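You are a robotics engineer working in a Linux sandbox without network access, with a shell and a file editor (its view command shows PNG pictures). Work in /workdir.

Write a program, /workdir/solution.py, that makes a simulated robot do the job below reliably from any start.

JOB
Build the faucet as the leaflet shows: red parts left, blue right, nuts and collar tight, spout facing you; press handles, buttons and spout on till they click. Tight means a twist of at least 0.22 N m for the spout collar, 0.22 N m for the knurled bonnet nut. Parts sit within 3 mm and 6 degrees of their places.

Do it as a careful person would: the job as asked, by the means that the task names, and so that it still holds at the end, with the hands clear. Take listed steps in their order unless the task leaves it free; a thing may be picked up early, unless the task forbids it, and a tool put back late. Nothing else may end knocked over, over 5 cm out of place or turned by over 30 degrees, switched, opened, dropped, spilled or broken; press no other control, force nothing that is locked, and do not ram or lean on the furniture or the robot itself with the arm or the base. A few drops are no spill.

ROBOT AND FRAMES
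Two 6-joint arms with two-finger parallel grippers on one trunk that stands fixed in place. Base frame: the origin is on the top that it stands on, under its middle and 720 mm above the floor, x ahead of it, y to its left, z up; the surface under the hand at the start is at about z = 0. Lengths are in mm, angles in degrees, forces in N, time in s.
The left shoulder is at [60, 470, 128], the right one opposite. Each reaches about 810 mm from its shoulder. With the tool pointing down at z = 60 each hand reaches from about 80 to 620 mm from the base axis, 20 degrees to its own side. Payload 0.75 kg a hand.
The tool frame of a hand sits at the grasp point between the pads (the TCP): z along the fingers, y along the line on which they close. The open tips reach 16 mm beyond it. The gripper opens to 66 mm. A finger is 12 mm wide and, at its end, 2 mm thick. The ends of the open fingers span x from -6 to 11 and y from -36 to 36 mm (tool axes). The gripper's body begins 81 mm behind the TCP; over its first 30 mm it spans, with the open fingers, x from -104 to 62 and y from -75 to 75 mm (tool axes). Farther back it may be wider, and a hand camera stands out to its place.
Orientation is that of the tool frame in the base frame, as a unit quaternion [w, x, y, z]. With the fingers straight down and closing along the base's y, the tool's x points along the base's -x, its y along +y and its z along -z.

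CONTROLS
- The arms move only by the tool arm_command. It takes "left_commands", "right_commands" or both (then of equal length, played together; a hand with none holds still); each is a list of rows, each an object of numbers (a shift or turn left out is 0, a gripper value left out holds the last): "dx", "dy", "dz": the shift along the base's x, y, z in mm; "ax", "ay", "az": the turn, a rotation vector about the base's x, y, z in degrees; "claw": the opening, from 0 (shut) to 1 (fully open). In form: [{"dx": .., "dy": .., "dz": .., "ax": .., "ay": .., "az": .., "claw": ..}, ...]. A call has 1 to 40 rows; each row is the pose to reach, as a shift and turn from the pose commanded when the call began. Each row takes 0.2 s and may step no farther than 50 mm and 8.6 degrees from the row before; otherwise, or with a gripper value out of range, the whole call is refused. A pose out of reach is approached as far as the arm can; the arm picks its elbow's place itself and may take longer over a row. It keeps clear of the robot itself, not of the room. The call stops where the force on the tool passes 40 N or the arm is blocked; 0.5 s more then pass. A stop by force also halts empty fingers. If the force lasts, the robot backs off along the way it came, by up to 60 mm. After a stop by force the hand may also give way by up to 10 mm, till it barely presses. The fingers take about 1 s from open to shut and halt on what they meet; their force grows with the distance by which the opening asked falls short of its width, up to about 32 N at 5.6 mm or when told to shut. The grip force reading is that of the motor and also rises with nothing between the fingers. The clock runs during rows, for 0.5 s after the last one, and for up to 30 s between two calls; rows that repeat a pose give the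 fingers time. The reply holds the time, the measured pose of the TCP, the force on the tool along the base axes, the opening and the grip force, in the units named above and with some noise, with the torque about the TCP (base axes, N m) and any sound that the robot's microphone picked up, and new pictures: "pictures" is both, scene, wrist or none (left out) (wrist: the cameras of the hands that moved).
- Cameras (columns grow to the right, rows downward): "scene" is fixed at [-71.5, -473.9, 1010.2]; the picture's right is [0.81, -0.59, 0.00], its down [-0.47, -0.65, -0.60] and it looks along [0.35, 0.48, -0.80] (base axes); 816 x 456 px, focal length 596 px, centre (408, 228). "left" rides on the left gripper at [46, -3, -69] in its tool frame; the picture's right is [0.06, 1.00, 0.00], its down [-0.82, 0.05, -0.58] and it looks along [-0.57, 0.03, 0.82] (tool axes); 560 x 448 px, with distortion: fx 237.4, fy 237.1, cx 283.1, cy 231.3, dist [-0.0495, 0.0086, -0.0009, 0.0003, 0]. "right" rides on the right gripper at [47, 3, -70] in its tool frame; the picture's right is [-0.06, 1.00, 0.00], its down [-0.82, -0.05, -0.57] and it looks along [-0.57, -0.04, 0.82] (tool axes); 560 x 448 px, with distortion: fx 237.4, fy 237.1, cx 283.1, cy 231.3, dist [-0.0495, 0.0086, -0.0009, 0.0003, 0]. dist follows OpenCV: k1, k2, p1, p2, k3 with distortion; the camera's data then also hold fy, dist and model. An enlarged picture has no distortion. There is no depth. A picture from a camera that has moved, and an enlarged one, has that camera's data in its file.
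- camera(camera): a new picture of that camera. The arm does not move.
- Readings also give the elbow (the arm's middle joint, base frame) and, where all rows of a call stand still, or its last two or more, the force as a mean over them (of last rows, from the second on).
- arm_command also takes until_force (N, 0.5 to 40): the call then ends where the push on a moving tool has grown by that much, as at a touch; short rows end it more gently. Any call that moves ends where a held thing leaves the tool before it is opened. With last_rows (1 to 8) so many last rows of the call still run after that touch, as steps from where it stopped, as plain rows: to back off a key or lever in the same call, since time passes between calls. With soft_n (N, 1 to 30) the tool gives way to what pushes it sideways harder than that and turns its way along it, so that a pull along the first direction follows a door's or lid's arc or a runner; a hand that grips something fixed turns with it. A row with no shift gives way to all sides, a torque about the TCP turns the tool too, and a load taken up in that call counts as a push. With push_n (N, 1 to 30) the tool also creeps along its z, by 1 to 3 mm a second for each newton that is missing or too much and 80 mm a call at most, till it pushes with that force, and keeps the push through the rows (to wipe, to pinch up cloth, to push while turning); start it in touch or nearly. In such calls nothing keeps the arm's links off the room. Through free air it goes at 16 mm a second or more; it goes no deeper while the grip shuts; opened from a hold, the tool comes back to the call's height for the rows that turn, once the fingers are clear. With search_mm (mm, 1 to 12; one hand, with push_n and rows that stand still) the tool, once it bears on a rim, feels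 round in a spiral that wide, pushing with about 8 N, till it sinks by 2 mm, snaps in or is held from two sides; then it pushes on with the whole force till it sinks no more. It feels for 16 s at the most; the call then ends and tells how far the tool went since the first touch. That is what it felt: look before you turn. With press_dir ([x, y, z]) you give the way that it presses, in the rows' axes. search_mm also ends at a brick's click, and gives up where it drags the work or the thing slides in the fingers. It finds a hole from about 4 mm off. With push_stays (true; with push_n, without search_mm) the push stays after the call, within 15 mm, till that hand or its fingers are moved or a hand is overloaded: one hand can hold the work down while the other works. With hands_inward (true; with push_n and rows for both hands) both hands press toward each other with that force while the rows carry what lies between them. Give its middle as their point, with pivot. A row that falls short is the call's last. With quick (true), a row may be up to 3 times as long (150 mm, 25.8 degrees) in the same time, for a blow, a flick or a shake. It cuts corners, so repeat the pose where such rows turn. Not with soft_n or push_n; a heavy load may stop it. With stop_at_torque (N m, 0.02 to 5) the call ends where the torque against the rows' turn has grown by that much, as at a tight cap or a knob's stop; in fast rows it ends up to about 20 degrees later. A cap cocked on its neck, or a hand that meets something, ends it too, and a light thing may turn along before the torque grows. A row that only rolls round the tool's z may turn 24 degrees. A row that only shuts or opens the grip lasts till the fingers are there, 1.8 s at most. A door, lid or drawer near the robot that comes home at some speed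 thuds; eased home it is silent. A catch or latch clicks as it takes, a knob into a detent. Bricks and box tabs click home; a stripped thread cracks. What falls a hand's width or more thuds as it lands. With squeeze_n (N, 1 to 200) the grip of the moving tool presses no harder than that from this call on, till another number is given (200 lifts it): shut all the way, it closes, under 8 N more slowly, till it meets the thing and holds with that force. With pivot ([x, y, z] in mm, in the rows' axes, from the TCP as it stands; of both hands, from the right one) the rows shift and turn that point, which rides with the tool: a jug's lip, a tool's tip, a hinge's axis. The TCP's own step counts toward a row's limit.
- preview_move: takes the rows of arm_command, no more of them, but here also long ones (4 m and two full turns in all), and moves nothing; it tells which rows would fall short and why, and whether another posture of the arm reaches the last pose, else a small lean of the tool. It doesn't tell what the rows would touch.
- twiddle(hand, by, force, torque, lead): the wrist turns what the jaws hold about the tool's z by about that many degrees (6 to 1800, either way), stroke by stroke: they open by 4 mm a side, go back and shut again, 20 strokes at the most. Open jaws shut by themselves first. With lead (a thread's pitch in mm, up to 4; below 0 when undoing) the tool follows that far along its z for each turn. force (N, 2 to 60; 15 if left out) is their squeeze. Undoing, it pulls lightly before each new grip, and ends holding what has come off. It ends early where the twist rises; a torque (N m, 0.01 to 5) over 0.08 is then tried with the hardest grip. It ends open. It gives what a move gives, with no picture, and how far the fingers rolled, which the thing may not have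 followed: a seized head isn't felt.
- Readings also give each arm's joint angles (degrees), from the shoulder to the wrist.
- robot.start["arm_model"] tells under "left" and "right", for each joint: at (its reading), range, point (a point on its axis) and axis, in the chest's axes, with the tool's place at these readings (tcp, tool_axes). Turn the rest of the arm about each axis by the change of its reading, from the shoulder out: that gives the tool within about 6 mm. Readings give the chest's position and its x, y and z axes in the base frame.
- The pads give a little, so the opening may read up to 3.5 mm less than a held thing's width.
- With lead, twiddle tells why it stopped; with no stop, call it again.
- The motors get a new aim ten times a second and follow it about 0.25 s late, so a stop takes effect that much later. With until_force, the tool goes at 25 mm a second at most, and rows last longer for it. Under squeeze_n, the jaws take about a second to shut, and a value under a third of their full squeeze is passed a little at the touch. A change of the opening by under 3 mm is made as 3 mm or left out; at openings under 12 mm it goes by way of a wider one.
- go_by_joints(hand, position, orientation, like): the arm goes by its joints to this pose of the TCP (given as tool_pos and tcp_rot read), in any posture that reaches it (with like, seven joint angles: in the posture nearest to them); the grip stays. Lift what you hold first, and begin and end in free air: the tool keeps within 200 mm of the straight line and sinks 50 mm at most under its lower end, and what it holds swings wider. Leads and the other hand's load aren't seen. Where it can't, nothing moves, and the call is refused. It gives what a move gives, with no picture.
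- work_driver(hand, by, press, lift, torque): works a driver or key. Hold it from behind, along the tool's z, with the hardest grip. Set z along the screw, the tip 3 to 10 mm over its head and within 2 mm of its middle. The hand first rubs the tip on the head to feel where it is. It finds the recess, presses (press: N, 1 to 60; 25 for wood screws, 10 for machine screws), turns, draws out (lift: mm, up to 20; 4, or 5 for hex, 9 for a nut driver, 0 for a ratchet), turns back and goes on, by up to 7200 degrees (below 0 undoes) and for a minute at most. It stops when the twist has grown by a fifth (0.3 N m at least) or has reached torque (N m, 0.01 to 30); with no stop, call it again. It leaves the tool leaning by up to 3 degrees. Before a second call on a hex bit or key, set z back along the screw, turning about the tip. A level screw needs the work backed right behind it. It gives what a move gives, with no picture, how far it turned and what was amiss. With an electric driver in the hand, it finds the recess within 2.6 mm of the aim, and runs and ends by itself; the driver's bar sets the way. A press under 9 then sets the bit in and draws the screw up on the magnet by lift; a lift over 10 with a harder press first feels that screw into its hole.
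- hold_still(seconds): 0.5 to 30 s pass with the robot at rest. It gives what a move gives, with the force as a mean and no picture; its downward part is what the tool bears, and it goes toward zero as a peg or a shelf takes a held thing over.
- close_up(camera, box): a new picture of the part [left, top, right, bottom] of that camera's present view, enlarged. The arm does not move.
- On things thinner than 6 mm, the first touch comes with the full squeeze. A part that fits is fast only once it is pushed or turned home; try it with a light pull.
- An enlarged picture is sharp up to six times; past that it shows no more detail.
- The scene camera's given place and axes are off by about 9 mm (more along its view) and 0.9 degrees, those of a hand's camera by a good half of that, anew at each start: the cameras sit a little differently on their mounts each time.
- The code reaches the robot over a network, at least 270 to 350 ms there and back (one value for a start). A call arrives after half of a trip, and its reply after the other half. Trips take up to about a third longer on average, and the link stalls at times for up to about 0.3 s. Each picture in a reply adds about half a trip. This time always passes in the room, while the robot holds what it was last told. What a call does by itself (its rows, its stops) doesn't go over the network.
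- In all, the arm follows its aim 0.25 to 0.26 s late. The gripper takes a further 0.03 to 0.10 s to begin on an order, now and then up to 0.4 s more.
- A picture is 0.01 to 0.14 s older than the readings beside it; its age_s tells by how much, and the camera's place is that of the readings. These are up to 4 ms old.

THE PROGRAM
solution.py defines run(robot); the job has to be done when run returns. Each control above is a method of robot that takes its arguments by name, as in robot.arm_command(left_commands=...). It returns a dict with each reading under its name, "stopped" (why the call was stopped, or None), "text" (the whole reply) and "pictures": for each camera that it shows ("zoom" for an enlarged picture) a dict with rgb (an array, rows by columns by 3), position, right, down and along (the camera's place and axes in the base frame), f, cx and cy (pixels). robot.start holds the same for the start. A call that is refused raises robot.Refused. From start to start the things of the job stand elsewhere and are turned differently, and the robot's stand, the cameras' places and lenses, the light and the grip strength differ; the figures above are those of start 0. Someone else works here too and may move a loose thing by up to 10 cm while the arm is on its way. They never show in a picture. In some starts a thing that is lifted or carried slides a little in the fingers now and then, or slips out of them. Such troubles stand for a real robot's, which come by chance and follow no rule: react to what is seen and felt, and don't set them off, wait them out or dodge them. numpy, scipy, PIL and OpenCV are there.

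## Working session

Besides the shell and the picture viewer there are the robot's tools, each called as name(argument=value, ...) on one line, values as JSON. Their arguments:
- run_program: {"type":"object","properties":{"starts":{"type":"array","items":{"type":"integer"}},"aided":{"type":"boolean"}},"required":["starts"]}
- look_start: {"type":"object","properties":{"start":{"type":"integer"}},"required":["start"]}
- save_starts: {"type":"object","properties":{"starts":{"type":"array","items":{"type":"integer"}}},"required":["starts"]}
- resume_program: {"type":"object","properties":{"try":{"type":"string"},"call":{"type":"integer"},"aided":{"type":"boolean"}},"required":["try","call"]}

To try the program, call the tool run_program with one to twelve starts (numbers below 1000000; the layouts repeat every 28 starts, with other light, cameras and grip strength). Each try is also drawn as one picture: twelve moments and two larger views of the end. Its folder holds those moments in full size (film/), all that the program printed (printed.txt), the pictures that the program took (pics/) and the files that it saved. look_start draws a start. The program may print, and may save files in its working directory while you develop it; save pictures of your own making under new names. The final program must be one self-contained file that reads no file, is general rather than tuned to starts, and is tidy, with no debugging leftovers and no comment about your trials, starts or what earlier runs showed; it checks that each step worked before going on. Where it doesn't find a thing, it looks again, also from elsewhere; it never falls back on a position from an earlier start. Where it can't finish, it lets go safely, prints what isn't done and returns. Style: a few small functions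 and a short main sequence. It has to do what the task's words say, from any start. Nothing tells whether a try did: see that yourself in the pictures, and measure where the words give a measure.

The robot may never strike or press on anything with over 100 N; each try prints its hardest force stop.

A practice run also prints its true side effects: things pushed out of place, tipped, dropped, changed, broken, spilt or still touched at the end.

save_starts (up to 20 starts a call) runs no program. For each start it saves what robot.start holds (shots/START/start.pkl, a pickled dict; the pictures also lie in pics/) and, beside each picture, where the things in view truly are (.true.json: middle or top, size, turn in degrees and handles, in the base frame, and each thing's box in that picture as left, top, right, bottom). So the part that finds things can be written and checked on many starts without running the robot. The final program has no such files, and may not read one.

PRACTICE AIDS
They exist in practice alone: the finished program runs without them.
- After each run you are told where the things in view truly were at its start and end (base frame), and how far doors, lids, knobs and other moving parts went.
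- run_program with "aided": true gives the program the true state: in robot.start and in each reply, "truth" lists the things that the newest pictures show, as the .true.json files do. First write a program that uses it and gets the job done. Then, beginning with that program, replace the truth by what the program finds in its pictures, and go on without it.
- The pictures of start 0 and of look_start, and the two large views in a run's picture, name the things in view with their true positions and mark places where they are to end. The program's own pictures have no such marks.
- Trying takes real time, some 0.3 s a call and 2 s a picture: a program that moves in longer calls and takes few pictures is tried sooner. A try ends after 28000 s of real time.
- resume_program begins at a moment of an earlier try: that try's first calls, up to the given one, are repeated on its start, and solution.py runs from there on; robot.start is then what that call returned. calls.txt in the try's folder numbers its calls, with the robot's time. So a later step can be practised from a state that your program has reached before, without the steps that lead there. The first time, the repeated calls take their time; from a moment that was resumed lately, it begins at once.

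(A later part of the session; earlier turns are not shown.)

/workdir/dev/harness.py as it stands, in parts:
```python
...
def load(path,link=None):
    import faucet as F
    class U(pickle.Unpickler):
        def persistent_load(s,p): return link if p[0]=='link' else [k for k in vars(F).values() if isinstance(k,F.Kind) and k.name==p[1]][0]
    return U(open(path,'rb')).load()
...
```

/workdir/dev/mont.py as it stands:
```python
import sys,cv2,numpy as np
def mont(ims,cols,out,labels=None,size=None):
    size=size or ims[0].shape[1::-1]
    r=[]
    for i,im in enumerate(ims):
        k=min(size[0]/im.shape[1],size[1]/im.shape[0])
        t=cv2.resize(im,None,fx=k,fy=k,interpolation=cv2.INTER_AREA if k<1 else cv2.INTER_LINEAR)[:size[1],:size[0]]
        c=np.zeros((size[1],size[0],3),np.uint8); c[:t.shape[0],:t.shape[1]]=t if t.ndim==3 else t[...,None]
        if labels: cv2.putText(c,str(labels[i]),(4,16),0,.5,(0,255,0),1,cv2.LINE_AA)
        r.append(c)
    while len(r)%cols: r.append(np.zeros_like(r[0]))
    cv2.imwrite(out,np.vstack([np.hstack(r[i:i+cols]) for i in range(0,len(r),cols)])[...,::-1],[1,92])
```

run_program(starts=[134,135,136,137,141,143,146,149,150,151], aided=true)

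```text
start 134: the program ran to its end; ended at 1178 s after 460 calls; force stops 0; side effects: none; picture: runs/044_start134/film.png
truly, at the start (base frame, mm): faucet deck plate middle [421.0, -8.0, 6.0], turned -88.0 degrees; red valve cartridge middle [169.0, -549.0, 33.0], turned -89.0 degrees; handle dome middle [309.0, 137.0, 16.0], turned -86.0 degrees; blue valve cartridge middle [221.0, -605.0, 33.0], turned -66.0 degrees; handle dome middle [271.0, 259.0, 16.0], turned 87.0 degrees; spout collar middle [448.0, 206.0, 14.0], turned -32.0 degrees; knurled bonnet nut middle [123.0, 202.0, 10.0], turned -29.0 degrees; cross handle middle [176.0, -151.0, 17.0], turned 73.0 degrees; red index button middle [403.0, -320.0, 9.0], turned -51.0 degrees; knurled bonnet nut middle [245.0, 388.0, 10.0], turned 45.0 degrees; cross handle middle [327.0, -634.0, 17.0], turned 107.0 degrees; blue index button middle [282.0, -324.0, 9.0], turned -173.0 degrees; gooseneck spout middle [448.0, -462.0, 120.0], turned 8.0 degrees; faucet parts block middle [356.0, -419.0, 20.0], turned -82.0 degrees; leaflet middle [599.0, -97.0, 133.0], turned -97.0 degrees
truly, at the end (base frame, mm): faucet deck plate middle [421.0, -8.0, 6.0], turned -88.0 degrees; red valve cartridge middle [165.0, -538.0, 33.0], turned -26.0 degrees; handle dome middle [309.0, 137.0, 16.0], turned -86.0 degrees; blue valve cartridge middle [190.0, -462.0, 10.0], turned -141.0 degrees; handle dome middle [271.0, 259.0, 16.0], turned 87.0 degrees; spout collar middle [448.0, 206.0, 14.0], turned -32.0 degrees; knurled bonnet nut middle [123.0, 202.0, 10.0], turned -29.0 degrees; cross handle middle [120.0, -182.0, 17.0], turned -135.0 degrees; red index button middle [403.0, -320.0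, 9.0], turned -51.0 degrees; knurled bonnet nut middle [245.0, 388.0, 10.0], turned 45.0 degrees; cross handle middle [143.0, -2.0, 17.0], turned 134.0 degrees; blue index button middle [282.0, -324.0, 9.0], turned -173.0 degrees; gooseneck spout middle [232.0, -140.0, 173.0], turned -90.0 degrees; faucet parts block middle [356.0, -418.0, 20.0], turned -82.0 degrees
Trying again: dropped on purpose.
Trying again: the handle is not between the fingers.
Trying again: the handle is not between the fingers.
Trying again: the handle is not between the fingers.
DONE 8
Trying again: dropped on purpose.
DONE 9
Trying again: dropped on purpose.
DONE 12

start 135: the program ran to its end; ended at 2132 s after 795 calls; force stops 0; side effects: fc spout was dropped, not set down; fc cross1 was dropped, not set down; fc cross0 was dropped, not set down; picture: runs/044_start135/film.png
truly, at the start (base frame, mm): faucet deck plate middle [353.0, 322.0, 6.0], turned 0.0 degrees; red valve cartridge middle [408.0, -31.0, 33.0], turned -175.0 degrees; handle dome middle [362.0, 554.0, 16.0], turned 32.0 degrees; blue valve cartridge middle [409.0, -367.0, 33.0], turned 55.0 degrees; handle dome middle [115.0, 135.0, 16.0], turned -37.0 degrees; spout collar middle [388.0, 432.0, 14.0], turned -174.0 degrees; knurled bonnet nut middle [213.0, 475.0, 10.0], turned -142.0 degrees; cross handle middle [217.0, -317.0, 17.0], turned 80.0 degrees; red index button middle [440.0, 38.0, 9.0], turned -158.0 degrees; knurled bonnet nut middle [298.0, 435.0, 10.0], turned -43.0 degrees; cross handle middle [559.0, -257.0, 17.0], turned 164.0 degrees; blue index button middle [316.0, -342.0, 9.0], turned 82.0 degrees; gooseneck spout middle [359.0, -265.0, 120.0], turned 1.0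 degrees; faucet parts block middle [273.0, -211.0, 20.0], turned -89.0 degrees; leaflet middle [595.0, 57.0, 133.0], turned -91.0 degrees
truly, at the end (base frame, mm): faucet deck plate middle [353.0, 322.0, 6.0], turned 0.0 degrees; red valve cartridge middle [408.0, -31.0, 33.0], turned -175.0 degrees; handle dome middle [362.0, 554.0, 16.0], turned 32.0 degrees; blue valve cartridge middle [409.0, -367.0, 33.0], turned 55.0 degrees; handle dome middle [115.0, 135.0, 16.0], turned -37.0 degrees; spout collar middle [388.0, 432.0, 14.0], turned -174.0 degrees; knurled bonnet nut middle [213.0, 475.0, 10.0], turned -142.0 degrees; cross handle middle [244.0, -442.0, 17.0], turned -123.0 degrees; red index button middle [440.0, 38.0, 9.0], turned -158.0 degrees; knurled bonnet nut middle [298.0, 435.0, 10.0], turned -43.0 degrees; cross handle middle [633.0, -268.0, 20.0], turned 175.0 degrees; blue index button middle [316.0, -342.0, 9.0], turned 82.0 degrees; gooseneck spout middle [232.0, 60.0, 173.0], turned -90.0 degrees; faucet parts block middle [273.0, -211.0, 20.0], turned -89.0 degrees
Trying again: dropped on purpose.
Trying again: the handle is not between the fingers.
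Trying again: the handle is not between the fingers.
Trying again: the right arm was stopped: stopped in row 4 (right hand): the held thing left the tool; the commanded pose is now the measured one.
DONE 8
Trying again: dropped on purpose.
Trying again: the handle is not between the fingers.
Trying again: the handle is not between the fingers.
Trying again: the handle is not between the fingers.
DONE 9
Trying again: dropped on purpose.
Trying again: the spout cannot be gripped where it seems to be.
DONE 12

start 136: the program ran to its end; ended at 2536 s after 910 calls; force stops 0; side effects: none; picture: runs/044_start136/film.png
truly, at the start (base frame, mm): faucet deck plate middle [299.0, 167.0, 6.0], turned 165.0 degrees; red valve cartridge middle [281.0, -551.0, 33.0], turned 64.0 degrees; handle dome middle [114.0, 301.0, 16.0], turned 71.0 degrees; blue valve cartridge middle [181.0, -519.0, 33.0], turned -126.0 degrees; handle dome middle [426.0, -66.0, 16.0], turned 97.0 degrees; spout collar middle [539.0, 279.0, 14.0], turned 2.0 degrees; knurled bonnet nut middle [266.0, 279.0, 10.0], turned 82.0 degrees; cross handle middle [136.0, -133.0, 17.0], turned -133.0 degrees; red index button middle [474.0, -264.0, 9.0], turned 31.0 degrees; knurled bonnet nut middle [377.0, 351.0, 10.0], turned 52.0 degrees; cross handle middle [124.0, -324.0, 17.0], turned 173.0 degrees; blue index button middle [269.0, -441.0, 9.0], turned -87.0 degrees; gooseneck spout middle [432.0, -405.0, 120.0], turned -1.0 degrees; faucet parts block middle [347.0, -348.0, 20.0], turned -91.0 degrees; leaflet middle [603.0, -83.0, 133.0], turned -91.0 degrees
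truly, at the end (base frame, mm): faucet deck plate middle [299.0, 167.0, 6.0], turned 165.0 degrees; red valve cartridge middle [281.0, -551.0, 33.0], turned 64.0 degrees; handle dome middle [114.0, 301.0, 16.0], turned 71.0 degrees; blue valve cartridge middle [181.0, -519.0, 33.0], turned -126.0 degrees; handle dome middle [371.0, -38.0, 16.0], turned 83.0 degrees; spout collar middle [558.0, 284.0, 14.0], turned -9.0 degrees; knurled bonnet nut middle [266.0, 279.0, 10.0], turned 82.0 degrees; cross handle middle [338.0, 497.0, 17.0], turned 45.0 degrees; red index button middle [380.0, -236.0, 9.0], turned 148.0 degrees; knurled bonnet nut middle [377.0, 351.0, 10.0], turned 52.0 degrees; cross handle middle [141.0, -10.0, 19.0], turned -148.0 degrees; blue index button middle [269.0, -441.0, 9.0], turned -87.0 degrees; gooseneck spout middle [299.0, -50.0, 73.0], turned -126.0 degrees; faucet parts block middle [350.0, -356.0, 20.0], turned -86.0 degrees
Trying again: dropped on purpose.
Trying again: the handle is not between the fingers.
Trying again: the handle is not between the fingers.
Trying again: the handle is not between the fingers.
DONE 8
Trying again: dropped on purpose.
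Trying again: the handle is not between the fingers.
Trying again: the handle cannot be gripped where it seems to be.
Trying again: the handle cannot be gripped where it seems to be.
Trying again: the handle cannot be gripped where it seems to be.
Trying again: the handle cannot be gripped where it seems to be.
DONE 9
Trying again: dropped on purpose.
Trying again: the spout was not found.
Trying again: the spout is not between the fingers.
Trying again: the spout is not between the fingers.
Trying again: the spout does not go on.
Trying again: the spout is not where it was seen.
Trying again: the spout is not where it was seen.
Trying again: the spout is not where it was seen.
Trying again: the spout is not where it was seen.
Trying again: the spout is not where it was seen.
Trying again: the spout is not where it was seen.
Trying again: the spout is not where it was seen.
Trying again: the spout is not where it was seen.
Trying again: the spout is not where it was seen.
Trying again: the spout is not where it was seen.
Trying again: the spout is not where it was seen.
Trying again: the spout is not where it was seen.
GIVING UP the spout is not where it was seen

start 137: the program ran to its end; ended at 1031 s after 412 calls; force stops 0; side effects: none; picture: runs/044_start137/film.png
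truly, at the start (base frame, mm): faucet deck plate middle [292.0, 36.0, 6.0], turned -12.0 degrees; red valve cartridge middle [188.0, -226.0, 33.0], turned -8.0 degrees; handle dome middle [402.0, -221.0, 16.0], turned 123.0 degrees; blue valve cartridge middle [326.0, -538.0, 33.0], turned 128.0 degrees; handle dome middle [68.0, 130.0, 16.0], turned -121.0 degrees; spout collar middle [499.0, 94.0, 14.0], turned -12.0 degrees; knurled bonnet nut middle [174.0, 152.0, 10.0], turned 77.0 degrees; cross handle middle [354.0, -651.0, 17.0], turned -112.0 degrees; red index button middle [150.0, -155.0, 9.0], turned -161.0 degrees; knurled bonnet nut middle [216.0, 225.0, 10.0], turned -10.0 degrees; cross handle middle [73.0, -227.0, 17.0], turned 108.0 degrees; blue index button middle [265.0, -641.0, 9.0], turned -60.0 degrees; gooseneck spout middle [428.0, -496.0, 120.0], turned -4.0 degrees; faucet parts block middle [348.0, -434.0, 20.0], turned -94.0 degrees; leaflet middle [619.0, -172.0, 133.0], turned -91.0 degrees
truly, at the end (base frame, mm): faucet deck plate middle [292.0, 36.0, 6.0], turned -12.0 degrees; red valve cartridge middle [188.0, -226.0, 33.0], turned -8.0 degrees; handle dome middle [402.0, -221.0, 16.0], turned 123.0 degrees; blue valve cartridge middle [326.0, -538.0, 33.0], turned 128.0 degrees; handle dome middle [68.0, 130.0, 16.0], turned -121.0 degrees; spout collar middle [499.0, 94.0, 14.0], turned -12.0 degrees; knurled bonnet nut middle [174.0, 152.0, 10.0], turned 77.0 degrees; cross handle middle [469.0, -258.0, 17.0], turned 150.0 degrees; red index button middle [150.0, -155.0, 9.0], turned -161.0 degrees; knurled bonnet nut middle [216.0, 225.0, 10.0], turned -10.0 degrees; cross handle middle [125.0, -267.0, 17.0], turned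 2.0 degrees; blue index button middle [265.0, -641.0, 9.0], turned -60.0 degrees; gooseneck spout middle [232.0, -189.0, 173.0], turned -91.0 degrees; faucet parts block middle [348.0, -433.0, 20.0], turned -94.0 degrees
Trying again: dropped on purpose.
Trying again: the handle is not what it seemed.
Trying again: the handle is not between the fingers.
Trying again: the handle is not between the fingers.
Trying again: the handle is not between the fingers.
DONE 8
Trying again: dropped on purpose.
DONE 9
Trying again: dropped on purpose.
DONE 12

start 141: the program ran to its end; ended at 918 s after 374 calls; force stops 0; side effects: none; picture: runs/044_start141/film.png
truly, at the start (base frame, mm): faucet deck plate middle [339.0, 391.0, 6.0], turned -3.0 degrees; red valve cartridge middle [171.0, -252.0, 33.0], turned 165.0 degrees; handle dome middle [126.0, 229.0, 16.0], turned 147.0 degrees; blue valve cartridge middle [188.0, -376.0, 33.0], turned 178.0 degrees; handle dome middle [157.0, 65.0, 16.0], turned -113.0 degrees; spout collar middle [429.0, 24.0, 14.0], turned 80.0 degrees; knurled bonnet nut middle [336.0, 145.0, 10.0], turned 53.0 degrees; cross handle middle [488.0, -489.0, 17.0], turned 158.0 degrees; red index button middle [411.0, -276.0, 9.0], turned 107.0 degrees; knurled bonnet nut middle [414.0, 200.0, 10.0], turned 175.0 degrees; cross handle middle [267.0, -626.0, 17.0], turned -31.0 degrees; blue index button middle [166.0, -591.0, 9.0], turned 63.0 degrees; gooseneck spout middle [391.0, -453.0, 120.0], turned -4.0 degrees; faucet parts block middle [310.0, -391.0, 20.0], turned -94.0 degrees; leaflet middle [583.0, -7.0, 133.0], turned -87.0 degrees
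truly, at the end (base frame, mm): faucet deck plate middle [339.0, 391.0, 6.0], turned -3.0 degrees; red valve cartridge middle [171.0, -252.0, 33.0], turned 165.0 degrees; handle dome middle [126.0, 229.0, 16.0], turned 147.0 degrees; blue valve cartridge middle [188.0, -376.0, 33.0], turned 178.0 degrees; handle dome middle [157.0, 65.0, 16.0], turned -113.0 degrees; spout collar middle [429.0, 24.0, 14.0], turned 80.0 degrees; knurled bonnet nut middle [336.0, 145.0, 10.0], turned 53.0 degrees; cross handle middle [454.0, -536.0, 19.0], turned 120.0 degrees; red index button middle [411.0, -276.0, 9.0], turned 107.0 degrees; knurled bonnet nut middle [414.0, 200.0, 10.0], turned 175.0 degrees; cross handle middle [237.0, -510.0, 19.0], turned -155.0 degrees; blue index button middle [166.0, -591.0, 9.0], turned 63.0 degrees; gooseneck spout middle [232.0, -140.0, 173.0], turned -90.0 degrees; faucet parts block middle [310.0, -391.0, 20.0], turned -94.0 degrees
Trying again: dropped on purpose.
DONE 8
Trying again: dropped on purpose.
Trying again: the handle is not between the fingers.
DONE 9
Trying again: dropped on purpose.
DONE 12

start 143: the program ran to its end; ended at 875 s after 355 calls; force stops 0; side effects: none; picture: runs/044_start143/film.png
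truly, at the start (base frame, mm): faucet deck plate middle [391.0, -118.0, 6.0], turned -97.0 degrees; red valve cartridge middle [381.0, -338.0, 33.0], turned 72.0 degrees; handle dome middle [78.0, -196.0, 16.0], turned -19.0 degrees; blue valve cartridge middle [191.0, -542.0, 33.0], turned -113.0 degrees; handle dome middle [147.0, 59.0, 16.0], turned 0.0 degrees; spout collar middle [364.0, 185.0, 14.0], turned -157.0 degrees; knurled bonnet nut middle [238.0, 176.0, 10.0], turned 115.0 degrees; cross handle middle [207.0, -671.0, 17.0], turned -6.0 degrees; red index button middle [435.0, -219.0, 9.0], turned 14.0 degrees; knurled bonnet nut middle [486.0, 266.0, 10.0], turned 111.0 degrees; cross handle middle [301.0, -674.0, 17.0], turned 138.0 degrees; blue index button middle [170.0, -271.0, 9.0], turned 55.0 degrees; gooseneck spout middle [434.0, -592.0, 120.0], turned 2.0 degrees; faucet parts block middle [348.0, -539.0, 20.0], turned -88.0 degrees; leaflet middle [578.0, -189.0, 133.0], turned -91.0 degrees
truly, at the end (base frame, mm): faucet deck plate middle [391.0, -118.0, 6.0], turned -97.0 degrees; red valve cartridge middle [381.0, -338.0, 33.0], turned 72.0 degrees; handle dome middle [78.0, -196.0, 16.0], turned -19.0 degrees; blue valve cartridge middle [191.0, -542.0, 33.0], turned -113.0 degrees; handle dome middle [147.0, 59.0, 16.0], turned 0.0 degrees; spout collar middle [364.0, 185.0, 14.0], turned -157.0 degrees; knurled bonnet nut middle [238.0, 176.0, 10.0], turned 115.0 degrees; cross handle middle [118.0, 231.0, 19.0], turned 25.0 degrees; red index button middle [435.0, -219.0, 9.0], turned 14.0 degrees; knurled bonnet nut middle [486.0, 266.0, 10.0], turned 111.0 degrees; cross handle middle [306.0, -684.0, 17.0], turned -154.0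 degrees; blue index button middle [170.0, -271.0, 9.0], turned 55.0 degrees; gooseneck spout middle [232.0, -240.0, 173.0], turned -90.0 degrees; faucet parts block middle [353.0, -535.0, 20.0], turned -86.0 degrees; leaflet middle [578.0, -189.0, 133.0], turned -91.0 degrees
Trying again: dropped on purpose.
DONE 8
Trying again: dropped on purpose.
Trying again: the handle is not between the fingers.
DONE 9
Trying again: the spout binds in its hole.
Trying again: dropped on purpose.
DONE 12

start 146: the program ran to its end; ended at 1432 s after 584 calls; force stops 0; side effects: none; picture: runs/044_start146/film.png
truly, at the start (base frame, mm): faucet deck plate middle [328.0, 343.0, 6.0], turned -1.0 degrees; red valve cartridge middle [152.0, -172.0, 33.0], turned -2.0 degrees; handle dome middle [450.0, 55.0, 16.0], turned 146.0 degrees; blue valve cartridge middle [286.0, -418.0, 33.0], turned 30.0 degrees; handle dome middle [161.0, 198.0, 16.0], turned -4.0 degrees; spout collar middle [558.0, 352.0, 14.0], turned 173.0 degrees; knurled bonnet nut middle [220.0, 464.0, 10.0], turned -15.0 degrees; cross handle middle [452.0, -66.0, 17.0], turned 103.0 degrees; red index button middle [480.0, -172.0, 9.0], turned 148.0 degrees; knurled bonnet nut middle [383.0, 451.0, 10.0], turned -64.0 degrees; cross handle middle [196.0, -357.0, 17.0], turned 5.0 degrees; blue index button middle [159.0, -260.0, 9.0], turned -84.0 degrees; gooseneck spout middle [405.0, -271.0, 120.0], turned 2.0 degrees; faucet parts block middle [317.0, -218.0, 20.0], turned -88.0 degrees; leaflet middle [608.0, 72.0, 133.0], turned -92.0 degrees
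truly, at the end (base frame, mm): faucet deck plate middle [328.0, 343.0, 6.0], turned -1.0 degrees; red valve cartridge middle [152.0, -172.0, 33.0], turned -2.0 degrees; handle dome middle [439.0, 88.0, 16.0], turned 153.0 degrees; blue valve cartridge middle [286.0, -418.0, 33.0], turned 30.0 degrees; handle dome middle [161.0, 198.0, 16.0], turned -4.0 degrees; spout collar middle [558.0, 352.0, 14.0], turned 173.0 degrees; knurled bonnet nut middle [220.0, 464.0, 10.0], turned -15.0 degrees; cross handle middle [133.0, 0.0, 17.0], turned -1.0 degrees; red index button middle [480.0, -172.0, 9.0], turned 148.0 degrees; knurled bonnet nut middle [383.0, 451.0, 10.0], turned -64.0 degrees; cross handle middle [427.0, -478.0, 17.0], turned 11.0 degrees; blue index button middle [159.0, -260.0, 9.0], turned -84.0 degrees; gooseneck spout middle [232.0, 59.0, 173.0], turned -89.0 degrees; faucet parts block middle [319.0, -220.0, 20.0], turned -87.0 degrees
Trying again: dropped on purpose.
Trying again: the hand does not get to the handle.
Trying again: the handle cannot be gripped where it seems to be.
Trying again: the handle is not between the fingers.
DONE 8
Trying again: dropped on purpose.
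Trying again: the handle is not between the fingers.
Trying again: the handle is not between the fingers.
Trying again: the handle is not between the fingers.
Trying again: the handle is not between the fingers.
DONE 9
Trying again: dropped on purpose.
DONE 12

start 149: the program ran to its end; ended at 1285 s after 493 calls; force stops 0; side effects: none; picture: runs/044_start149/film.png
truly, at the start (base frame, mm): faucet deck plate middle [276.0, 284.0, 6.0], turned 6.0 degrees; red valve cartridge middle [357.0, -131.0, 33.0], turned 91.0 degrees; handle dome middle [271.0, 554.0, 16.0], turned -85.0 degrees; blue valve cartridge middle [293.0, -372.0, 33.0], turned -87.0 degrees; handle dome middle [446.0, 388.0, 16.0], turned -164.0 degrees; spout collar middle [387.0, 483.0, 14.0], turned -79.0 degrees; knurled bonnet nut middle [210.0, 444.0, 10.0], turned -145.0 degrees; cross handle middle [32.0, -191.0, 17.0], turned 178.0 degrees; red index button middle [202.0, -135.0, 9.0], turned -4.0 degrees; knurled bonnet nut middle [472.0, 541.0, 10.0], turned 27.0 degrees; cross handle middle [493.0, -201.0, 17.0], turned 153.0 degrees; blue index button middle [426.0, -390.0, 9.0], turned 55.0 degrees; gooseneck spout middle [404.0, -274.0, 120.0], turned 5.0 degrees; faucet parts block middle [315.0, -225.0, 20.0], turned -85.0 degrees; leaflet middle [623.0, 102.0, 133.0], turned -90.0 degrees
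truly, at the end (base frame, mm): faucet deck plate middle [276.0, 284.0, 6.0], turned 6.0 degrees; red valve cartridge middle [357.0, -131.0, 33.0], turned 91.0 degrees; handle dome middle [271.0, 554.0, 16.0], turned -85.0 degrees; blue valve cartridge middle [293.0, -372.0, 33.0], turned -87.0 degrees; handle dome middle [446.0, 388.0, 16.0], turned -164.0 degrees; spout collar middle [387.0, 483.0, 14.0], turned -79.0 degrees; knurled bonnet nut middle [210.0, 444.0, 10.0], turned -145.0 degrees; cross handle middle [141.0, 19.0, 17.0], turned 72.0 degrees; red index button middle [202.0, -135.0, 9.0], turned -4.0 degrees; knurled bonnet nut middle [472.0, 541.0, 10.0], turned 27.0 degrees; cross handle middle [420.0, -158.0, 17.0], turned 24.0 degrees; blue index button middle [426.0, -390.0, 9.0], turned 55.0 degrees; gooseneck spout middle [232.0, 60.0, 173.0], turned -90.0 degrees; faucet parts block middle [315.0, -231.0, 20.0], turned -85.0 degrees
Trying again: dropped on purpose.
Trying again: the handle is not between the fingers.
Trying again: the handle is not between the fingers.
Trying again: the handle is not between the fingers.
Trying again: the handle is not between the fingers.
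DONE 8
Trying again: dropped on purpose.
Trying again: the handle is not between the fingers.
Trying again: the handle is not between the fingers.
Trying again: the handle is not between the fingers.
DONE 9
Trying again: dropped on purpose.
DONE 12

start 150: the program ran to its end; ended at 1151 s after 446 calls; force stops 1, the hardest at 40 N; side effects: none; picture: runs/044_start150/film.png
truly, at the start (base frame, mm): faucet deck plate middle [230.0, 282.0, 6.0], turned -178.0 degrees; red valve cartridge middle [399.0, -124.0, 33.0], turned -8.0 degrees; handle dome middle [405.0, 77.0, 16.0], turned -119.0 degrees; blue valve cartridge middle [466.0, -370.0, 33.0], turned 2.0 degrees; handle dome middle [389.0, -39.0, 16.0], turned -29.0 degrees; spout collar middle [429.0, 271.0, 14.0], turned 40.0 degrees; knurled bonnet nut middle [190.0, 430.0, 10.0], turned 77.0 degrees; cross handle middle [258.0, -420.0, 17.0], turned 22.0 degrees; red index button middle [289.0, -225.0, 9.0], turned 84.0 degrees; knurled bonnet nut middle [375.0, 358.0, 10.0], turned 99.0 degrees; cross handle middle [336.0, -519.0, 17.0], turned 49.0 degrees; blue index button middle [149.0, -343.0, 9.0], turned -100.0 degrees; gooseneck spout middle [407.0, -363.0, 120.0], turned 1.0 degrees; leaflet middle [587.0, -106.0, 133.0], turned -84.0 degrees; faucet parts block middle [321.0, -308.0, 20.0], turned -89.0 degrees
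truly, at the end (base frame, mm): faucet deck plate middle [230.0, 282.0, 6.0], turned -178.0 degrees; red valve cartridge middle [399.0, -124.0, 33.0], turned -8.0 degrees; handle dome middle [405.0, 77.0, 16.0], turned -119.0 degrees; blue valve cartridge middle [471.0, -412.0, 10.0], turned -11.0 degrees; handle dome middle [389.0, -39.0, 16.0], turned -29.0 degrees; spout collar middle [429.0, 271.0, 14.0], turned 40.0 degrees; knurled bonnet nut middle [190.0, 430.0, 10.0], turned 77.0 degrees; cross handle middle [132.0, -91.0, 17.0], turned -50.0 degrees; red index button middle [289.0, -225.0, 9.0], turned 84.0 degrees; knurled bonnet nut middle [375.0, 358.0, 10.0], turned 99.0 degrees; cross handle middle [479.0, -477.0, 17.0], turned -166.0 degrees; blue index button middle [149.0, -343.0, 9.0], turned -100.0 degrees; gooseneck spout middle [252.0, -2.0, 38.0], turned -127.0 degrees; faucet parts block middle [321.0, -309.0, 20.0], turned -89.0 degrees
Trying again: the handle is not where it was seen.
Trying again: dropped on purpose.
Trying again: the handle is not what it seemed.
Trying again: the handle is not between the fingers.
Trying again: the handle is not between the fingers.
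DONE 8
Trying again: dropped on purpose.
DONE 9
Trying again: dropped on purpose.
Trying again: the spout is not where it was seen.
Trying again: the spout is not where it was seen.
Trying again: the spout is not where it was seen.
Trying again: the spout is not where it was seen.
Trying again: the spout is not where it was seen.
Trying again: the spout is not where it was seen.
Trying again: the spout is not where it was seen.
Trying again: the spout is not where it was seen.
Trying again: the spout is not where it was seen.
Trying again: the spout is not where it was seen.
Trying again: the spout is not where it was seen.
GIVING UP the spout is not where it was seen

start 151: the program ran to its end; ended at 2723 s after 1297 calls; force stops 0; side effects: none; picture: runs/044_start151/film.png
truly, at the start (base frame, mm): faucet deck plate middle [329.0, 41.0, 6.0], turned -11.0 degrees; red valve cartridge middle [425.0, -326.0, 33.0], turned -111.0 degrees; handle dome middle [105.0, 280.0, 16.0], turned -134.0 degrees; blue valve cartridge middle [386.0, -335.0, 33.0], turned -99.0 degrees; handle dome middle [109.0, -22.0, 16.0], turned 47.0 degrees; spout collar middle [386.0, 229.0, 14.0], turned -59.0 degrees; knurled bonnet nut middle [53.0, 130.0, 10.0], turned -171.0 degrees; cross handle middle [170.0, -636.0, 17.0], turned 58.0 degrees; red index button middle [339.0, -189.0, 9.0], turned -7.0 degrees; knurled bonnet nut middle [218.0, 158.0, 10.0], turned 97.0 degrees; blue index button middle [318.0, -232.0, 9.0], turned -7.0 degrees; gooseneck spout middle [387.0, -503.0, 120.0], turned 10.0 degrees; faucet parts block middle [294.0, -462.0, 20.0], turned -80.0 degrees; leaflet middle [566.0, -251.0, 133.0], turned -90.0 degrees
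truly, at the end (base frame, mm): faucet deck plate middle [329.0, 41.0, 6.0], turned -11.0 degrees; red valve cartridge middle [425.0, -326.0, 33.0], turned -111.0 degrees; handle dome middle [105.0, 280.0, 16.0], turned -134.0 degrees; blue valve cartridge middle [386.0, -335.0, 33.0], turned -99.0 degrees; handle dome middle [109.0, -22.0, 16.0], turned 47.0 degrees; spout collar middle [386.0, 229.0, 14.0], turned -59.0 degrees; knurled bonnet nut middle [53.0, 130.0, 10.0], turned -171.0 degrees; cross handle middle [103.0, -272.0, 19.0], turned 17.0 degrees; red index button middle [339.0, -189.0, 9.0], turned -7.0 degrees; knurled bonnet nut middle [218.0, 158.0, 10.0], turned 97.0 degrees; cross handle middle [14.0, -341.0, 20.0], turned 162.0 degrees; blue index button middle [318.0, -232.0, 9.0], turned -7.0 degrees; gooseneck spout middle [454.0, -543.0, 12.0], turned 114.0 degrees; faucet parts block middle [294.0, -462.0, 20.0], turned -80.0 degrees; leaflet middle [567.0, -250.0, 133.0], turned -89.0 degrees
Trying again: dropped on purpose.
Trying again: the hand does not get to the handle.
Trying again: the hand does not get to the handle.
Trying again: the hand does not get to the handle.
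Trying again: the hand does not get to the handle.
Trying again: the hand does not get to the handle.
Trying again: the hand does not get to the handle.
Trying again: the hand does not get to the handle.
Trying again: the hand does not get to the handle.
Trying again: the hand does not get to the handle.
Trying again: the hand does not get to the handle.
GIVING UP the hand does not get to the handle
Trying again: dropped on purpose.
Trying again: the handle is not between the fingers.
Trying again: the hand does not get to the handle.
Trying again: the hand does not get to the handle.
Trying again: the hand does not get to the handle.
Trying again: the hand does not get to the handle.
Trying again: the hand does not get to the handle.
Trying again: the hand does not get to the handle.
Trying again: the hand does not get to the handle.
Trying again: the hand does not get to the handle.
Trying again: the hand does not get to the handle.
GIVING UP the hand does not get to the handle
Trying again: dropped on purpose.
Trying again: the spout cannot be gripped where it seems to be.
Trying again: the spout cannot be gripped where it seems to be.
Trying again: the spout cannot be gripped where it seems to be.
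Trying again: the spout cannot be gripped where it seems to be.
Trying again: the spout cannot be gripped where it seems to be.
Trying again: the spout cannot be gripped where it seems to be.
Trying again: the spout cannot be gripped where it seems to be.
Trying again: the spout cannot be gripped where it seems to be.
Trying again: the spout cannot be gripped where it seems to be.
Trying again: the spout cannot be gripped where it seems to be.
GIVING UP the spout cannot be gripped where it seems to be
```

```bash
cd /workdir; grep -h DROPPED runs/044_*/dbg.txt | cut -c1-150; cat > /tmp/a.py <<'E'
from off import *
import re
for d in sorted(glob.glob('runs/044_*')):
    L=pickle.load(open(d+'/log.pkl','rb')); W={n:rep[('left' if 'left_commands' in kw else 'right')+'_grip_width'] for n,name,kw,rep in L if kw.get('squeeze_n')==200}
    P=[(int(m.group(1)),m.group(2),m.group(3)) for m in re.finditer(r'\[(\d+) \d+s\] PLAN handle .*lean (\d+) .* tilts (\S+)',open(d+'/dbg.txt').read())]
    out=[]
    for (n,lean,t),nxt in zip(P,P[1:]+[(9999,)]):
        k=[k for k in W if n<k<nxt[0]]
        if k and int(t.split('>')[0])>20: out.append(f'{t}/{lean}:{W[k[0]]:.0f}')
    print(d[-3:],' '.join(out))
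E
dev/py /tmp/a.py
```

```text
[97 289s] DROPPED handle turn 52 [ 182.06 -121.78  129.57] truth ([88.0, -88.0, 19.0], 132.0, 61, [-25.0, 63.0])
[268 728s] DROPPED handle turn 51 [ 306.96 -641.29  126.6 ] truth ([196.0, -593.0, 19.0], -40.0, 61, [-25.0, 63.0])
[347 902s] DROPPED spout turn 5 [ 451.59 -410.8    82.7 ] truth ([197.0, -519.0, 12.0], 112.0, 92, [-6.0, 30.0])
[115 336s] DROPPED handle turn 60 [ 558.99 -258.64  112.24] truth ([586.0, -273.0, 19.0], 174.0, 61, [-25.0, 63.0])
[342 912s] DROPPED handle turn 57 [112.39   3.85 127.81] truth ([-11.0, -89.0, 19.0], -146.0, 61, [-25.0, 63.0])
[663 1778s] DROPPED spout turn 4 [ 356.51 -215.4   154.85] truth ([461.0, -364.0, 12.0], -161.0, 92, [-6.0, 30.0])
[115 356s] DROPPED handle turn 38 [ 122.62 -113.42  120.17] truth ([197.0, 24.0, 17.0], -96.0, 180, [0.0, 34.0])
[312 825s] DROPPED handle turn 58 [ 130.77 -324.68  113.9 ] truth ([83.0, -290.0, 20.0], -86.0, 52, [-13.0, 54.0])
[449 1210s] DROPPED spout turn 4 [ 431.42 -345.64  154.45] truth ([542.0, -296.0, 36.0], -27.0, 106, [-12.0, 85.0])
[99 300s] DROPPED handle turn 47 [  86.55 -210.01  125.63] truth ([114.0, -268.0, 17.0], -88.0, 180, [0.0, 34.0])
[255 674s] DROPPED handle turn 45 [ 341.74 -655.5   111.98] truth ([343.0, -621.0, 19.0], -141.0, 61, [-25.0, 63.0])
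[345 869s] DROPPED spout turn 7 [ 408.25 -450.97  148.8 ] truth ([539.0, -525.0, 12.0], 79.0, 92, [-6.0, 30.0])
[97 296s] DROPPED handle turn 31 [ 488.98 -484.54  115.7 ] truth ([467.0, -543.0, 17.0], 118.0, 0, [0.0, 34.0])
[151 409s] DROPPED handle turn 38 [ 271.66 -647.95  118.32] truth ([297.0, -755.0, 17.0], 59.0, 180, [0.0, 34.0])
[266 652s] DROPPED spout turn 6 [ 380.11 -399.61  151.67] truth ([461.0, -485.0, 12.0], 78.0, 92, [-6.0, 30.0])
[100 299s] DROPPED handle turn 48 [ 195.02 -694.52  120.72] truth ([274.0, -705.0, 19.0], 154.0, 61, [-25.0, 63.0])
[147 408s] DROPPED handle turn 39 [ 277.94 -724.11  123.21] truth ([315.0, -677.0, 17.0], -166.0, 0, [0.0, 34.0])
[282 712s] DROPPED spout turn 3 [ 438.51 -529.78  153.92] truth ([415.0, -636.0, 31.0], -54.0, 95, [-13.0, 75.0])
[113 360s] DROPPED handle turn 37 [482.6  -52.29 124.33] truth ([477.0, -19.0, 20.0], 167.0, 52, [-13.0, 54.0])
[302 792s] DROPPED handle turn 29 [ 217.14 -341.77  116.84] truth ([312.0, -297.0, 17.0], -124.0, 180, [0.0, 34.0])
[499 1230s] DROPPED spout turn 8 [ 427.36 -214.05  155.17] truth ([573.0, -153.0, 13.0], -78.0, 92, [-7.0, 33.0])
[101 293s] DROPPED handle turn 51 [  27.33 -188.94  113.48] truth ([30.0, -186.0, 20.0], 177.0, 52, [-13.0, 54.0])
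[233 657s] DROPPED handle turn 42 [ 490.64 -201.63  111.75] truth ([419.0, -136.0, 19.0], 25.0, 61, [-25.0, 63.0])
[379 1001s] DROPPED spout turn 7 [ 397.   -207.3   153.58] truth ([686.0, -167.0, 14.0], -114.0, 93, [-6.0, 35.0])
[112 337s] DROPPED handle turn 37 [ 259.82 -470.31  120.31] truth ([336.0, -519.0, 17.0], 49.0, 0, [0.0, 34.0])
[277 730s] DROPPED handle turn 54 [ 374.1  -526.09  128.27] truth ([482.0, -477.0, 17.0], -167.0, 180, [0.0, 34.0])
[354 874s] DROPPED spout turn 5 [ 407.66 -296.3    95.88] truth ([450.0, -408.0, 32.0], -49.0, 80, [-6.0, 70.0])
[97 307s] DROPPED handle turn 49 [  84.69 -308.94  127.31] truth ([14.0, -340.0, 20.0], 169.0, 51, [-16.0, 57.0])
[616 1273s] DROPPED handle turn 25 [ 177.93 -653.76  114.64] truth ([106.0, -649.0, 17.0], 141.0, 180, [0.0, 34.0])
[1172 2275s] DROPPED spout turn 0 [ 385.75 -445.63  152.66] truth ([454.0, -543.0, 12.0], 114.0, 92, [-6.0, 30.0])
134 61>62/90:43 61>62/90:42 61>62/90:42 61>62/90:24 62>0/45:32 61>0/24:30
135 62>0/45:43 61>0/45:33 61>62/102:24 62>0/45:44 61>0/45:44 61>0/24:26
136 179>90/125:24 62>0/45:44 61>0/45:35 61>0/45:43 61>0/24:29 52>0/45:44 52>0/34:32
137 179>90/125:24 62>0/45:43 61>0/45:43 61>0/45:33 62>0/24:29
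141 180>90/125:24 62>0/45:44
143 61>62/90:24 179>90/135:24 62>0/45:44
146 52>0/34:38 52>0/34:31 180>90/135:24 62>0/45:44 61>0/45:32 61>0/45:44 61>0/45:33
149 53>0/45:44 52>0/45:33 62>0/45:43 61>0/34:32 62>0/45:44 61>0/45:24 61>0/12:26
150 180>90/125:24 62>62/102:24 62>0/45:44 61>0/45:33
151 180>90/125:24 62>0/45:43 51>0/24:17
```

```bash
cd /workdir; dev/lg 044_start150 'DROPPED spout' 'PLAN|PRINT|TOOK|load|LOWER|STOP|press|measure' 60 | cut -c1-175 | grep -v "share 0.[012]" | head -36; echo; dev/lg 044_start136 'DROPPED spout' 'PLAN|PRINT|TOOK|load|LOWER|STOP' 32 | cut -c1-175
```

```text
[354] PRINT Trying again: dropped on purpose.
[369] measure v 130 spout [12. 12. 6. 12. 12. 12.] share 0.43 112 moved [ -4.04 -0.09 -10.71 4.89 -0.72 -1.1 ]
[369] PLAN spout [ 546.38 -498.07 3.21] right True cost 8.2 lean 70 [292.04 -38.68 61. ] tilts 85>0 7.4s
[371] measure v 131 spout [6. 6. 3. 6. 6. 6.] share 0.67 113 moved [-2.74 4.48 5.23 2.44 8.09 7.19]
[375] measure v 132 spout [2. 2. 1. 2. 2. 2.] share 0.71 118 moved [-0.02 0.15 -0.93 0.83 -0.25 -0.26]
[378] TOOK spout open 17.2 gf 32.4 F [0.4 0.5 5.2] [ 11. 29. 87. -11. 69. 85.]
[380] measure v 133 spout [1.5 0.7 2. 0.2 2. 0.1] share 0.34 30 moved [ 1.6 -4.04 18.19 -9.34 -3.2 0.86]
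[380] measure v 133 spout [1.5 0.7 2. 0.2 2. 0.1] share 0.42 37 moved [ 0.55 -2.96 10.12 -7.38 -2.81 0.27]
[380] measure v 133 spout [1.5 0.7 2. 0.2 2. 0.1] share 0.34 30 moved [ 0.88 -6.14 0.67 -2.18 -0.9 -0.1 ]
[380] load spout change [ -7.46 -1.34 -18.37 -0.09 -13.89 0.44] vs nominal [ -6.98 -0.54 -19.79 -0.32 -13.94 0.4 ] open 17.1 gf 32.9 F [ 1.4 1.1 -8.4]
[383] measure v 134 spout [1.5 0.7 2. 0.2 2. 0.1] share 0.39 34 moved [-0.62 -2.22 -2.62 -1.31 0.33 0.04]
[383] measure v 134 spout [1.5 0.7 2. 0.2 2. 0.1] share 0.44 39 moved [-0.18 -4.24 -1.66 -0.86 0.3 -0.17]
[383] measure v 134 spout [1.5 0.7 2. 0.2 2. 0.1] share 0.31 28 moved [ 0.17 -1.27 -0.16 -0.63 -0.01 0. ]
[383] measure v 134 spout [1.5 0.7 2. 0.2 2. 0.1] share 0.36 32 moved [ -0.68 -10.18 -3.64 -5.36 0.51 0.05]
[383] measure v 134 spout [1.5 0.7 2. 0.2 2. 0.1] share 0.40 35 moved [-0.09 6.71 -2.7 4.4 0.13 -0.13]
[383] measure v 134 spout [1.5 0.7 2. 0.2 2. 0.1] share 0.46 40 moved [-0.2 12.05 -3.89 8.51 0.11 -0.12]
[383] load spout change [-2.65 -0.21 -6.42 -0.04 -3.49 0.12] vs nominal [ -9.63 -0.75 -26.22 -0.35 -17.43 0.52] open 17.1 gf 32.9 F [ 8.7 6.5 -6.5]
[386] LOWER from [ 1.03 -0.15 30.89 -0.18 -0.08 -0.02] [ 43. 11. 126. 123. 62. 35.]
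[389] press 5 2s went [ 0.19 0.01 -0. 0.05 -0.05 -0.07] open 17.1 gf 32.8 F [ 0. -2.3 6.8]
[390] STOP arm_command stopped in row 3 (right hand): the force on the tool passed its limit at 40 N (the readings are from after the stop); the commanded pose is now the meas
[390] press 8 {'search_mm': 4} 14s went [ 2.17 -8.17 -0.17 1.93 0.56 -1.78] open 17.1 gf 32.9 F [ 0.1 -1.2 2.2] {'w': [2.1, -8.2, 0.1]}
[393] press 5 2s went [ 0.25 -0.16 -0.02 0.35 0.1 -0.08] open 17.1 gf 32.9 F [-1.4 -2.5 8.6]
[394] measure v 135 spout [1.5 0.7 2. 0.2 2. 0.1] share 0.45 40 moved [ 0.23 1.56 -5.69 1.1 -0.13 -0.08]
[394] measure v 135 spout [1.5 0.7 2. 0.2 2. 0.1] share 0.49 43 moved [ 0.12 1.54 -0.81 0.81 -0.09 -0.08]
[394] measure v 135 spout [1.5 0.7 2. 0.2 2. 0.1] share 0.47 44 moved [ 0.21 -0.06 0.59 0.42 -0.08 -0.01]
[394] measure v 135 spout [1.5 0.7 2. 0.2 2. 0.1] share 0.51 45 moved [ 0.15 -7.12 -5.45 -3.62 0.03 0.1 ]
[394] measure v 135 spout [1.5 0.7 2. 0.2 2. 0.1] share 0.48 42 moved [ 0.23 11.26 -6.06 7.64 -0.08 -0.23]
[394] measure v 135 spout [1.5 0.7 2. 0.2 2. 0.1] share 0.49 43 moved [ 0.13 -16.68 -3.62 -9.55 0.06 -0.01]
[394] load spout change [-4.79 0.17 2.46 0.06 2.38 0.01] vs nominal [-14.42 -0.58 -23.76 -0.28 -15.05 0.52] open 17.1 gf 32.9 F [-1.4 -2.5 8.6]
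[395] press 8 {'search_mm': 5} 16s went [ -3.38 -11.85 -1.95 1.48 -1.05 0.23] open 17.2 gf 33.2 F [7.6 5. 8.1] {'w': [-3.6, -11.6, -2.0]}
[397] press 5 2s went [-0.49 1.46 -0.13 0.51 -0.38 0.12] open 17.2 gf 33.1 F [-2. -2.4 5.6]
[398] measure v 136 spout [1.5 0.7 2. 0.2 2. 0.1] share 0.48 42 moved [ 0.03 -0.24 -0.76 -0.05 -0.06 -0. ]

[449] PRINT Trying again: dropped on purpose.
[522] PRINT Trying again: the spout was not found.
[534] PLAN spout [ 427.97 -311.99 39.15] right False cost 14.9 lean 110 [ 569.22 -480. 13.92] tilts 99>90 39.4s
[543] PRINT Trying again: the spout is not between the fingers.
[572] PLAN spout [ 429.36 -320.77 62.44] right False cost 14.6 lean 110 [ 140. -329.22 13.92] tilts 105>90 26.2s
[589] TOOK spout open 17.1 gf 28.1 F [ 1.5 -0.6 3.5] [15. 26. 90. 3. 61. 31.]
[591] load spout change [0. 0. 0. 0. 0. 0.] vs nominal [-0.9 0.15 -2.5 0.07 -0.27 0.13] open 17.1 gf 28.0 F [ 3.4 0.7 -8.1]
[594] load spout change [-10.55 1.93 -19.33 0.59 14.3 0.72] vs nominal [-11.45 2.08 -21.84 0.68 14.03 0.84] open 17.1 gf 28.4 F [ 1.2 -1.5 4.7]
[603] PLAN spout [ 139.94 -328.66 13.92] right True cost 2.5 lean 64 [287.63 -88.28 61. ] tilts 90>0 0.2s
[612] TOOK spout open 17.4 gf 28.4 F [-1.2 -2.5 3.9] [ 77. 17. 116. -8. 77. -4.]
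[613] STOP arm_command stopped in row 6 (right hand): the held thing left the tool; the commanded pose is now the measured one
[613] PRINT Trying again: the spout is not between the fingers.
[626] PLAN spout [ 138.62 -328.63 13.84] right True cost 6.7 lean 64 [287.63 -88.28 61. ] tilts 92>0 1.6s
[642] TOOK spout open 17.1 gf 28.0 F [-1.4 -1.2 4.7] [ 76. 14. 121. -9. 74. -3.]
[644] load spout change [-0.13 -0.14 -0.97 -0.04 0.55 0.08] vs nominal [-0.77 0.29 -1.68 -0.16 0.39 0.21] open 17.1 gf 27.7 F [ 0.8 1.5 -8.8]
[647] load spout change [ 0.03 0.18 -0.19 -0.16 0.18 0.16] vs nominal [-0.74 0.47 -1.88 -0.32 0.56 0.38] open 17.1 gf 28.3 F [0.2 0.6 2.2]
[656] LOWER from [ 2.36 0.03 33.5 0.37 -0.19 -0.13] [ 41. -3. 124. 83. 44. -105.]
[662] load spout change [-1.75 -3.08 -0.35 0.68 3.39 -1.29] vs nominal [-2.48 -2.61 -2.23 0.38 3.95 -0.9 ] open 17.6 gf 27.7 F [ 4.5 -1.3 5. ]
[666] load spout change [0. 0. 0. 0. 0. 0.] vs nominal [-2.48 -2.61 -2.23 0.38 3.95 -0.9 ] open 18.8 gf 27.8 F [6.5 0.9 5. ]
[670] load spout change [-6.58 -0.44 8.49 0. -8.24 -0.5 ] vs nominal [-9.07 -3.05 6.26 0.46 -4.3 -1.37] open 17.4 gf 27.8 F [ 2.8 -2.1 6.6]
[672] load spout change [-4.48 1.03 6.78 -0.54 -7.36 0.07] vs nominal [-13.55 -2.02 13.04 0.02 -11.66 -1.25] open 17.4 gf 28.5 F [ 1.5 2.8 -7.8]
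[674] load spout change [-0.8 0.23 1.64 -0.18 -2.18 0.17] vs nominal [-14.36 -1.79 14.68 -0.12 -13.85 -1.07] open 17.4 gf 28.3 F [-5. -6.7 -3.1]
[683] LOWER from [ 2.52 0.36 33.4 0.6 -0.44 -0.21] [ 45. -3. 115. 53. 43. -74.]
[689] load spout change [ 4.59 -1.59 -7.32 0.57 7.65 -0.73] vs nominal [-9.77 -3.38 7.36 0.28 -6.2 -1.85] open 17.4 gf 27.9 F [5.3 1.1 6.1]
[693] load spout change [0. 0. 0. 0. 0. 0.] vs nominal [-9.77 -3.38 7.36 0.28 -6.2 -1.85] open 15.1 gf 28.1 F [ 3.4 -0.4 6.2]
[697] load spout change [-6.86 -0.94 8.23 -0.2 -9.38 -0.26] vs nominal [-16.63 -4.32 15.59 0.22 -15.58 -2.07] open 15.1 gf 28.1 F [6.5 2.5 4.9]
[699] load spout change [-0.84 0.15 0.51 0.01 -1.46 -0.02] vs nominal [-17.47 -4.17 16.09 0.25 -17.05 -2.09] open 15.1 gf 27.9 F [ 0.8 2.4 -8.3]
[701] load spout change [ 0.25 -0.07 0.38 0. 0.29 -0.04] vs nominal [-17.22 -4.24 16.48 0.24 -16.76 -2.13] open 15.1 gf 28.1 F [-4.9 -4.8 -3.7]
[710] LOWER from [ 1.18 1.67 32.8 0.61 -0.01 -0.17] [ 46. -2. 113. 48. 45. -67.]
[716] load spout change [ 2.75 0.28 -4.32 0.11 -1.63 -0.3 ] vs nominal [-14.47 -3.95 12.15 0.34 -18.38 -2.44] open 14.3 gf 28.1 F [ 0.3 -2.2 6.6]
[720] load spout change [ 0.95 -0.2 -4.92 0.28 1.28 -0.19] vs nominal [-13.52 -4.15 7.24 0.56 -17.1 -2.67] open 14.0 gf 28.0 F [ 0.2 -2.9 6.2]
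[724] load spout change [ 1.79 -0.04 -5.09 0.24 -0.22 -0.27] vs nominal [-11.73 -4.19 2.15 0.76 -17.31 -2.98] open 13.2 gf 28.1 F [ 1.6 -2.5 5.9]
```

```bash
cd /workdir; for d in runs/041_* runs/044_* runs/038_*; do awk '/PLAN spout/{f=1} f&&/snap/{print FILENAME, substr($0,1,60); exit}' $d/dbg.txt | sed 's/runs.//; s/.dbg.txt//' | cut -c1-70; done; dev/lg 044_start137 'PLAN spout.* True .*9.>0' 'PLAN|PRINT|TOOK|load|LOWER|STOP|press|measure' 30 | cut -c1-160
```

```text
041_start104 [908 2116s]    press 20 {} 2s went [ 5.85 -1.6  -1.83 -1.
041_start106 [875 1970s]    press 20 {} 2s went [ 5.    0.93 -3.55  1.
041_start108 [953 2131s]    press 20 {} 2s went [ 3.27 -3.22 -2.8   0.
041_start109 [791 1778s]    press 20 {} 2s went [ 5.51  1.01 -1.66  1.
041_start110 [894 1955s]    press 20 {} 2s went [ 3.65 -2.06 -4.89  0.
041_start90 [826 1809s]    press 20 {} 2s went [ 3.09  1.78 -4.37 -0.5
041_start92 [803 1814s]    press 20 {} 2s went [ 3.45 -2.33 -4.51  0.6
041_start96 [907 2093s]    press 20 {} 2s went [ 5.6   0.44 -1.26  1.6
041_start97 [826 1876s]    press 20 {} 2s went [ 5.85  1.22 -1.11  1.3
041_start98 [854 1962s]    press 20 {} 2s went [ 3.38 -2.01 -5.7   0.5
044_start134 [452 1159s]    press 20 {} 2s went [ 5.49  1.42 -2.34  1.
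044_start135 [788 2116s]    press 20 {} 2s went [ 2.17 -1.3  -5.68  0.
044_start137 [404 1012s]    press 20 {} 2s went [ 5.98  1.64 -1.72  1.
044_start141 [366 899s]    press 20 {} 2s went [ 5.65  1.09 -4.29  1.4
044_start143 [347 856s]    press 20 {} 2s went [ 3.74 -0.56 -6.72  0.4
044_start146 [577 1417s]    press 20 {} 2s went [ 3.1   2.59 -3.47 -0.
044_start149 [486 1271s]    press 20 {} 2s went [ 2.12 -1.86 -4.4   0.
038_start56 [725 1690s]    press 20 {} 2s went [-0.18  0.28 -1.8   1.3
038_start57 [759 1762s]    press 20 {} 2s went [-2.73 -1.91 -3.24  0.2
038_start58 [797 1850s]    press 20 {} 2s went [ 0.02 -1.68 -2.67  0.5
038_start59 [758 1714s]    press 20 {} 2s went [ 1.79  0.22 -1.15  0.6
038_start60 [762 1731s]    press 20 {} 2s went [ 0.77 -1.1  -1.22  0.2
038_start71 [869 1957s]    press 20 {} 2s went [ 1.49 -1.34 -3.18  0.7
038_start74 [784 1818s]    press 20 {} 2s went [ 0.31  0.11 -1.69  0.8
038_start76 [956 2320s]    press 20 {} 2s went [-0.39 -2.73 -1.28 -0.8
[360] PLAN spout [ 577.49 -417.75 14.14] right True cost 31.6 lean 64 [ 277.46 -193.08 61. ] tilts 92>0 36.7s
[362] measure v 121 spout [6. 6. 3. 6. 6. 6.] share 0.75 138 moved [-1.37 1.18 -0.59 -0.24 0.93 0.03]
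[366] measure v 122 spout [2. 2. 1. 2. 2. 2.] share 0.74 111 moved [-0.29 -0.56 -0.05 0.04 -1.2 -0.08]
[369] TOOK spout open 17.1 gf 32.7 F [-9.9 2. 4.3] [-18. 32. 95. 55. 44. 29.]
[371] measure v 123 spout [1.5 0.7 2. 0.2 2. 0.1] share 0.62 60 moved [ 0.91 -0.81 2.42 1.07 -0.06 0.31]
[371] load spout change [ 0.03 1.99 -1.84 -0.2 1.07 0.21] vs nominal [1.17 0.23 0.06 0.27 1.19 0.12] open 17.1 gf 33.2 F [ 0.9 -0.5 -9.2]
[374] measure v 124 spout [1.5 0.7 2. 0.2 2. 0.1] share 0.82 81 moved [ 0.02 -0.26 -0.13 -0.18 -0.02 0. ]
[374] load spout change [ 0.02 -0.11 0.27 0.03 -0.16 -0.07] vs nominal [1.19 0.12 0.33 0.3 1.03 0.05] open 17.1 gf 33.0 F [ 3. 13.3 -2.2]
[380] LOWER from [ 0.14 -0.88 29.05 -0.07 0.17 -0.11] [ 75. 24. 86. -46. 114. 133.]
[385] LOWER to [-0.36 0.18 0.1 0.03 0.16 0.23] 
[386] press 1 2s went [-0.18 -0.1 -1.27 -0. -0.01 -0.06] open 17.1 gf 32.6 F [-1.6 0.1 3.3]
[393] measure v 125 spout [4. 4. 1.5 0.7 0.7 7. ] share 0.69 178 moved [ 1.37 -0.85 -1.71 0. -2.34 -1.27]
[395] measure v 126 spout [6. 6. 0.5 0.3 0.3 0.3] share 0.66 118 moved [0.29 0.96 0.1 0.35 0.11 0.04]
[399] measure v 127 spout [2. 2. 0.5 0.3 0.3 0.1] share 0.68 115 moved [-0.23 0.05 0.23 0.05 0.06 0.01]
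[402] TOOK spout open 17.1 gf 32.7 F [5.3 9.3 4.1] [ 54. -4. 96. -1. 83. -123.]
[403] press 12 2s went [-0.58 -0.87 -1.26 1.54 -1.13 0.06] open 17.1 gf 32.9 F [ 1.8 2.8 17.1]
[404] press 20 2s went [ 5.98 1.64 -1.72 1.6 -1.55 -0.51] open 17.6 gf 32.7 F [ 7.2 7.7 26. ] {'heard': 'snap'}
[405] press 1 1s went [ 0.08 0.07 -0.07 -0.99 0.7 0.26] open 17.4 gf 32.5 F [6.1 4. 2.6]
```

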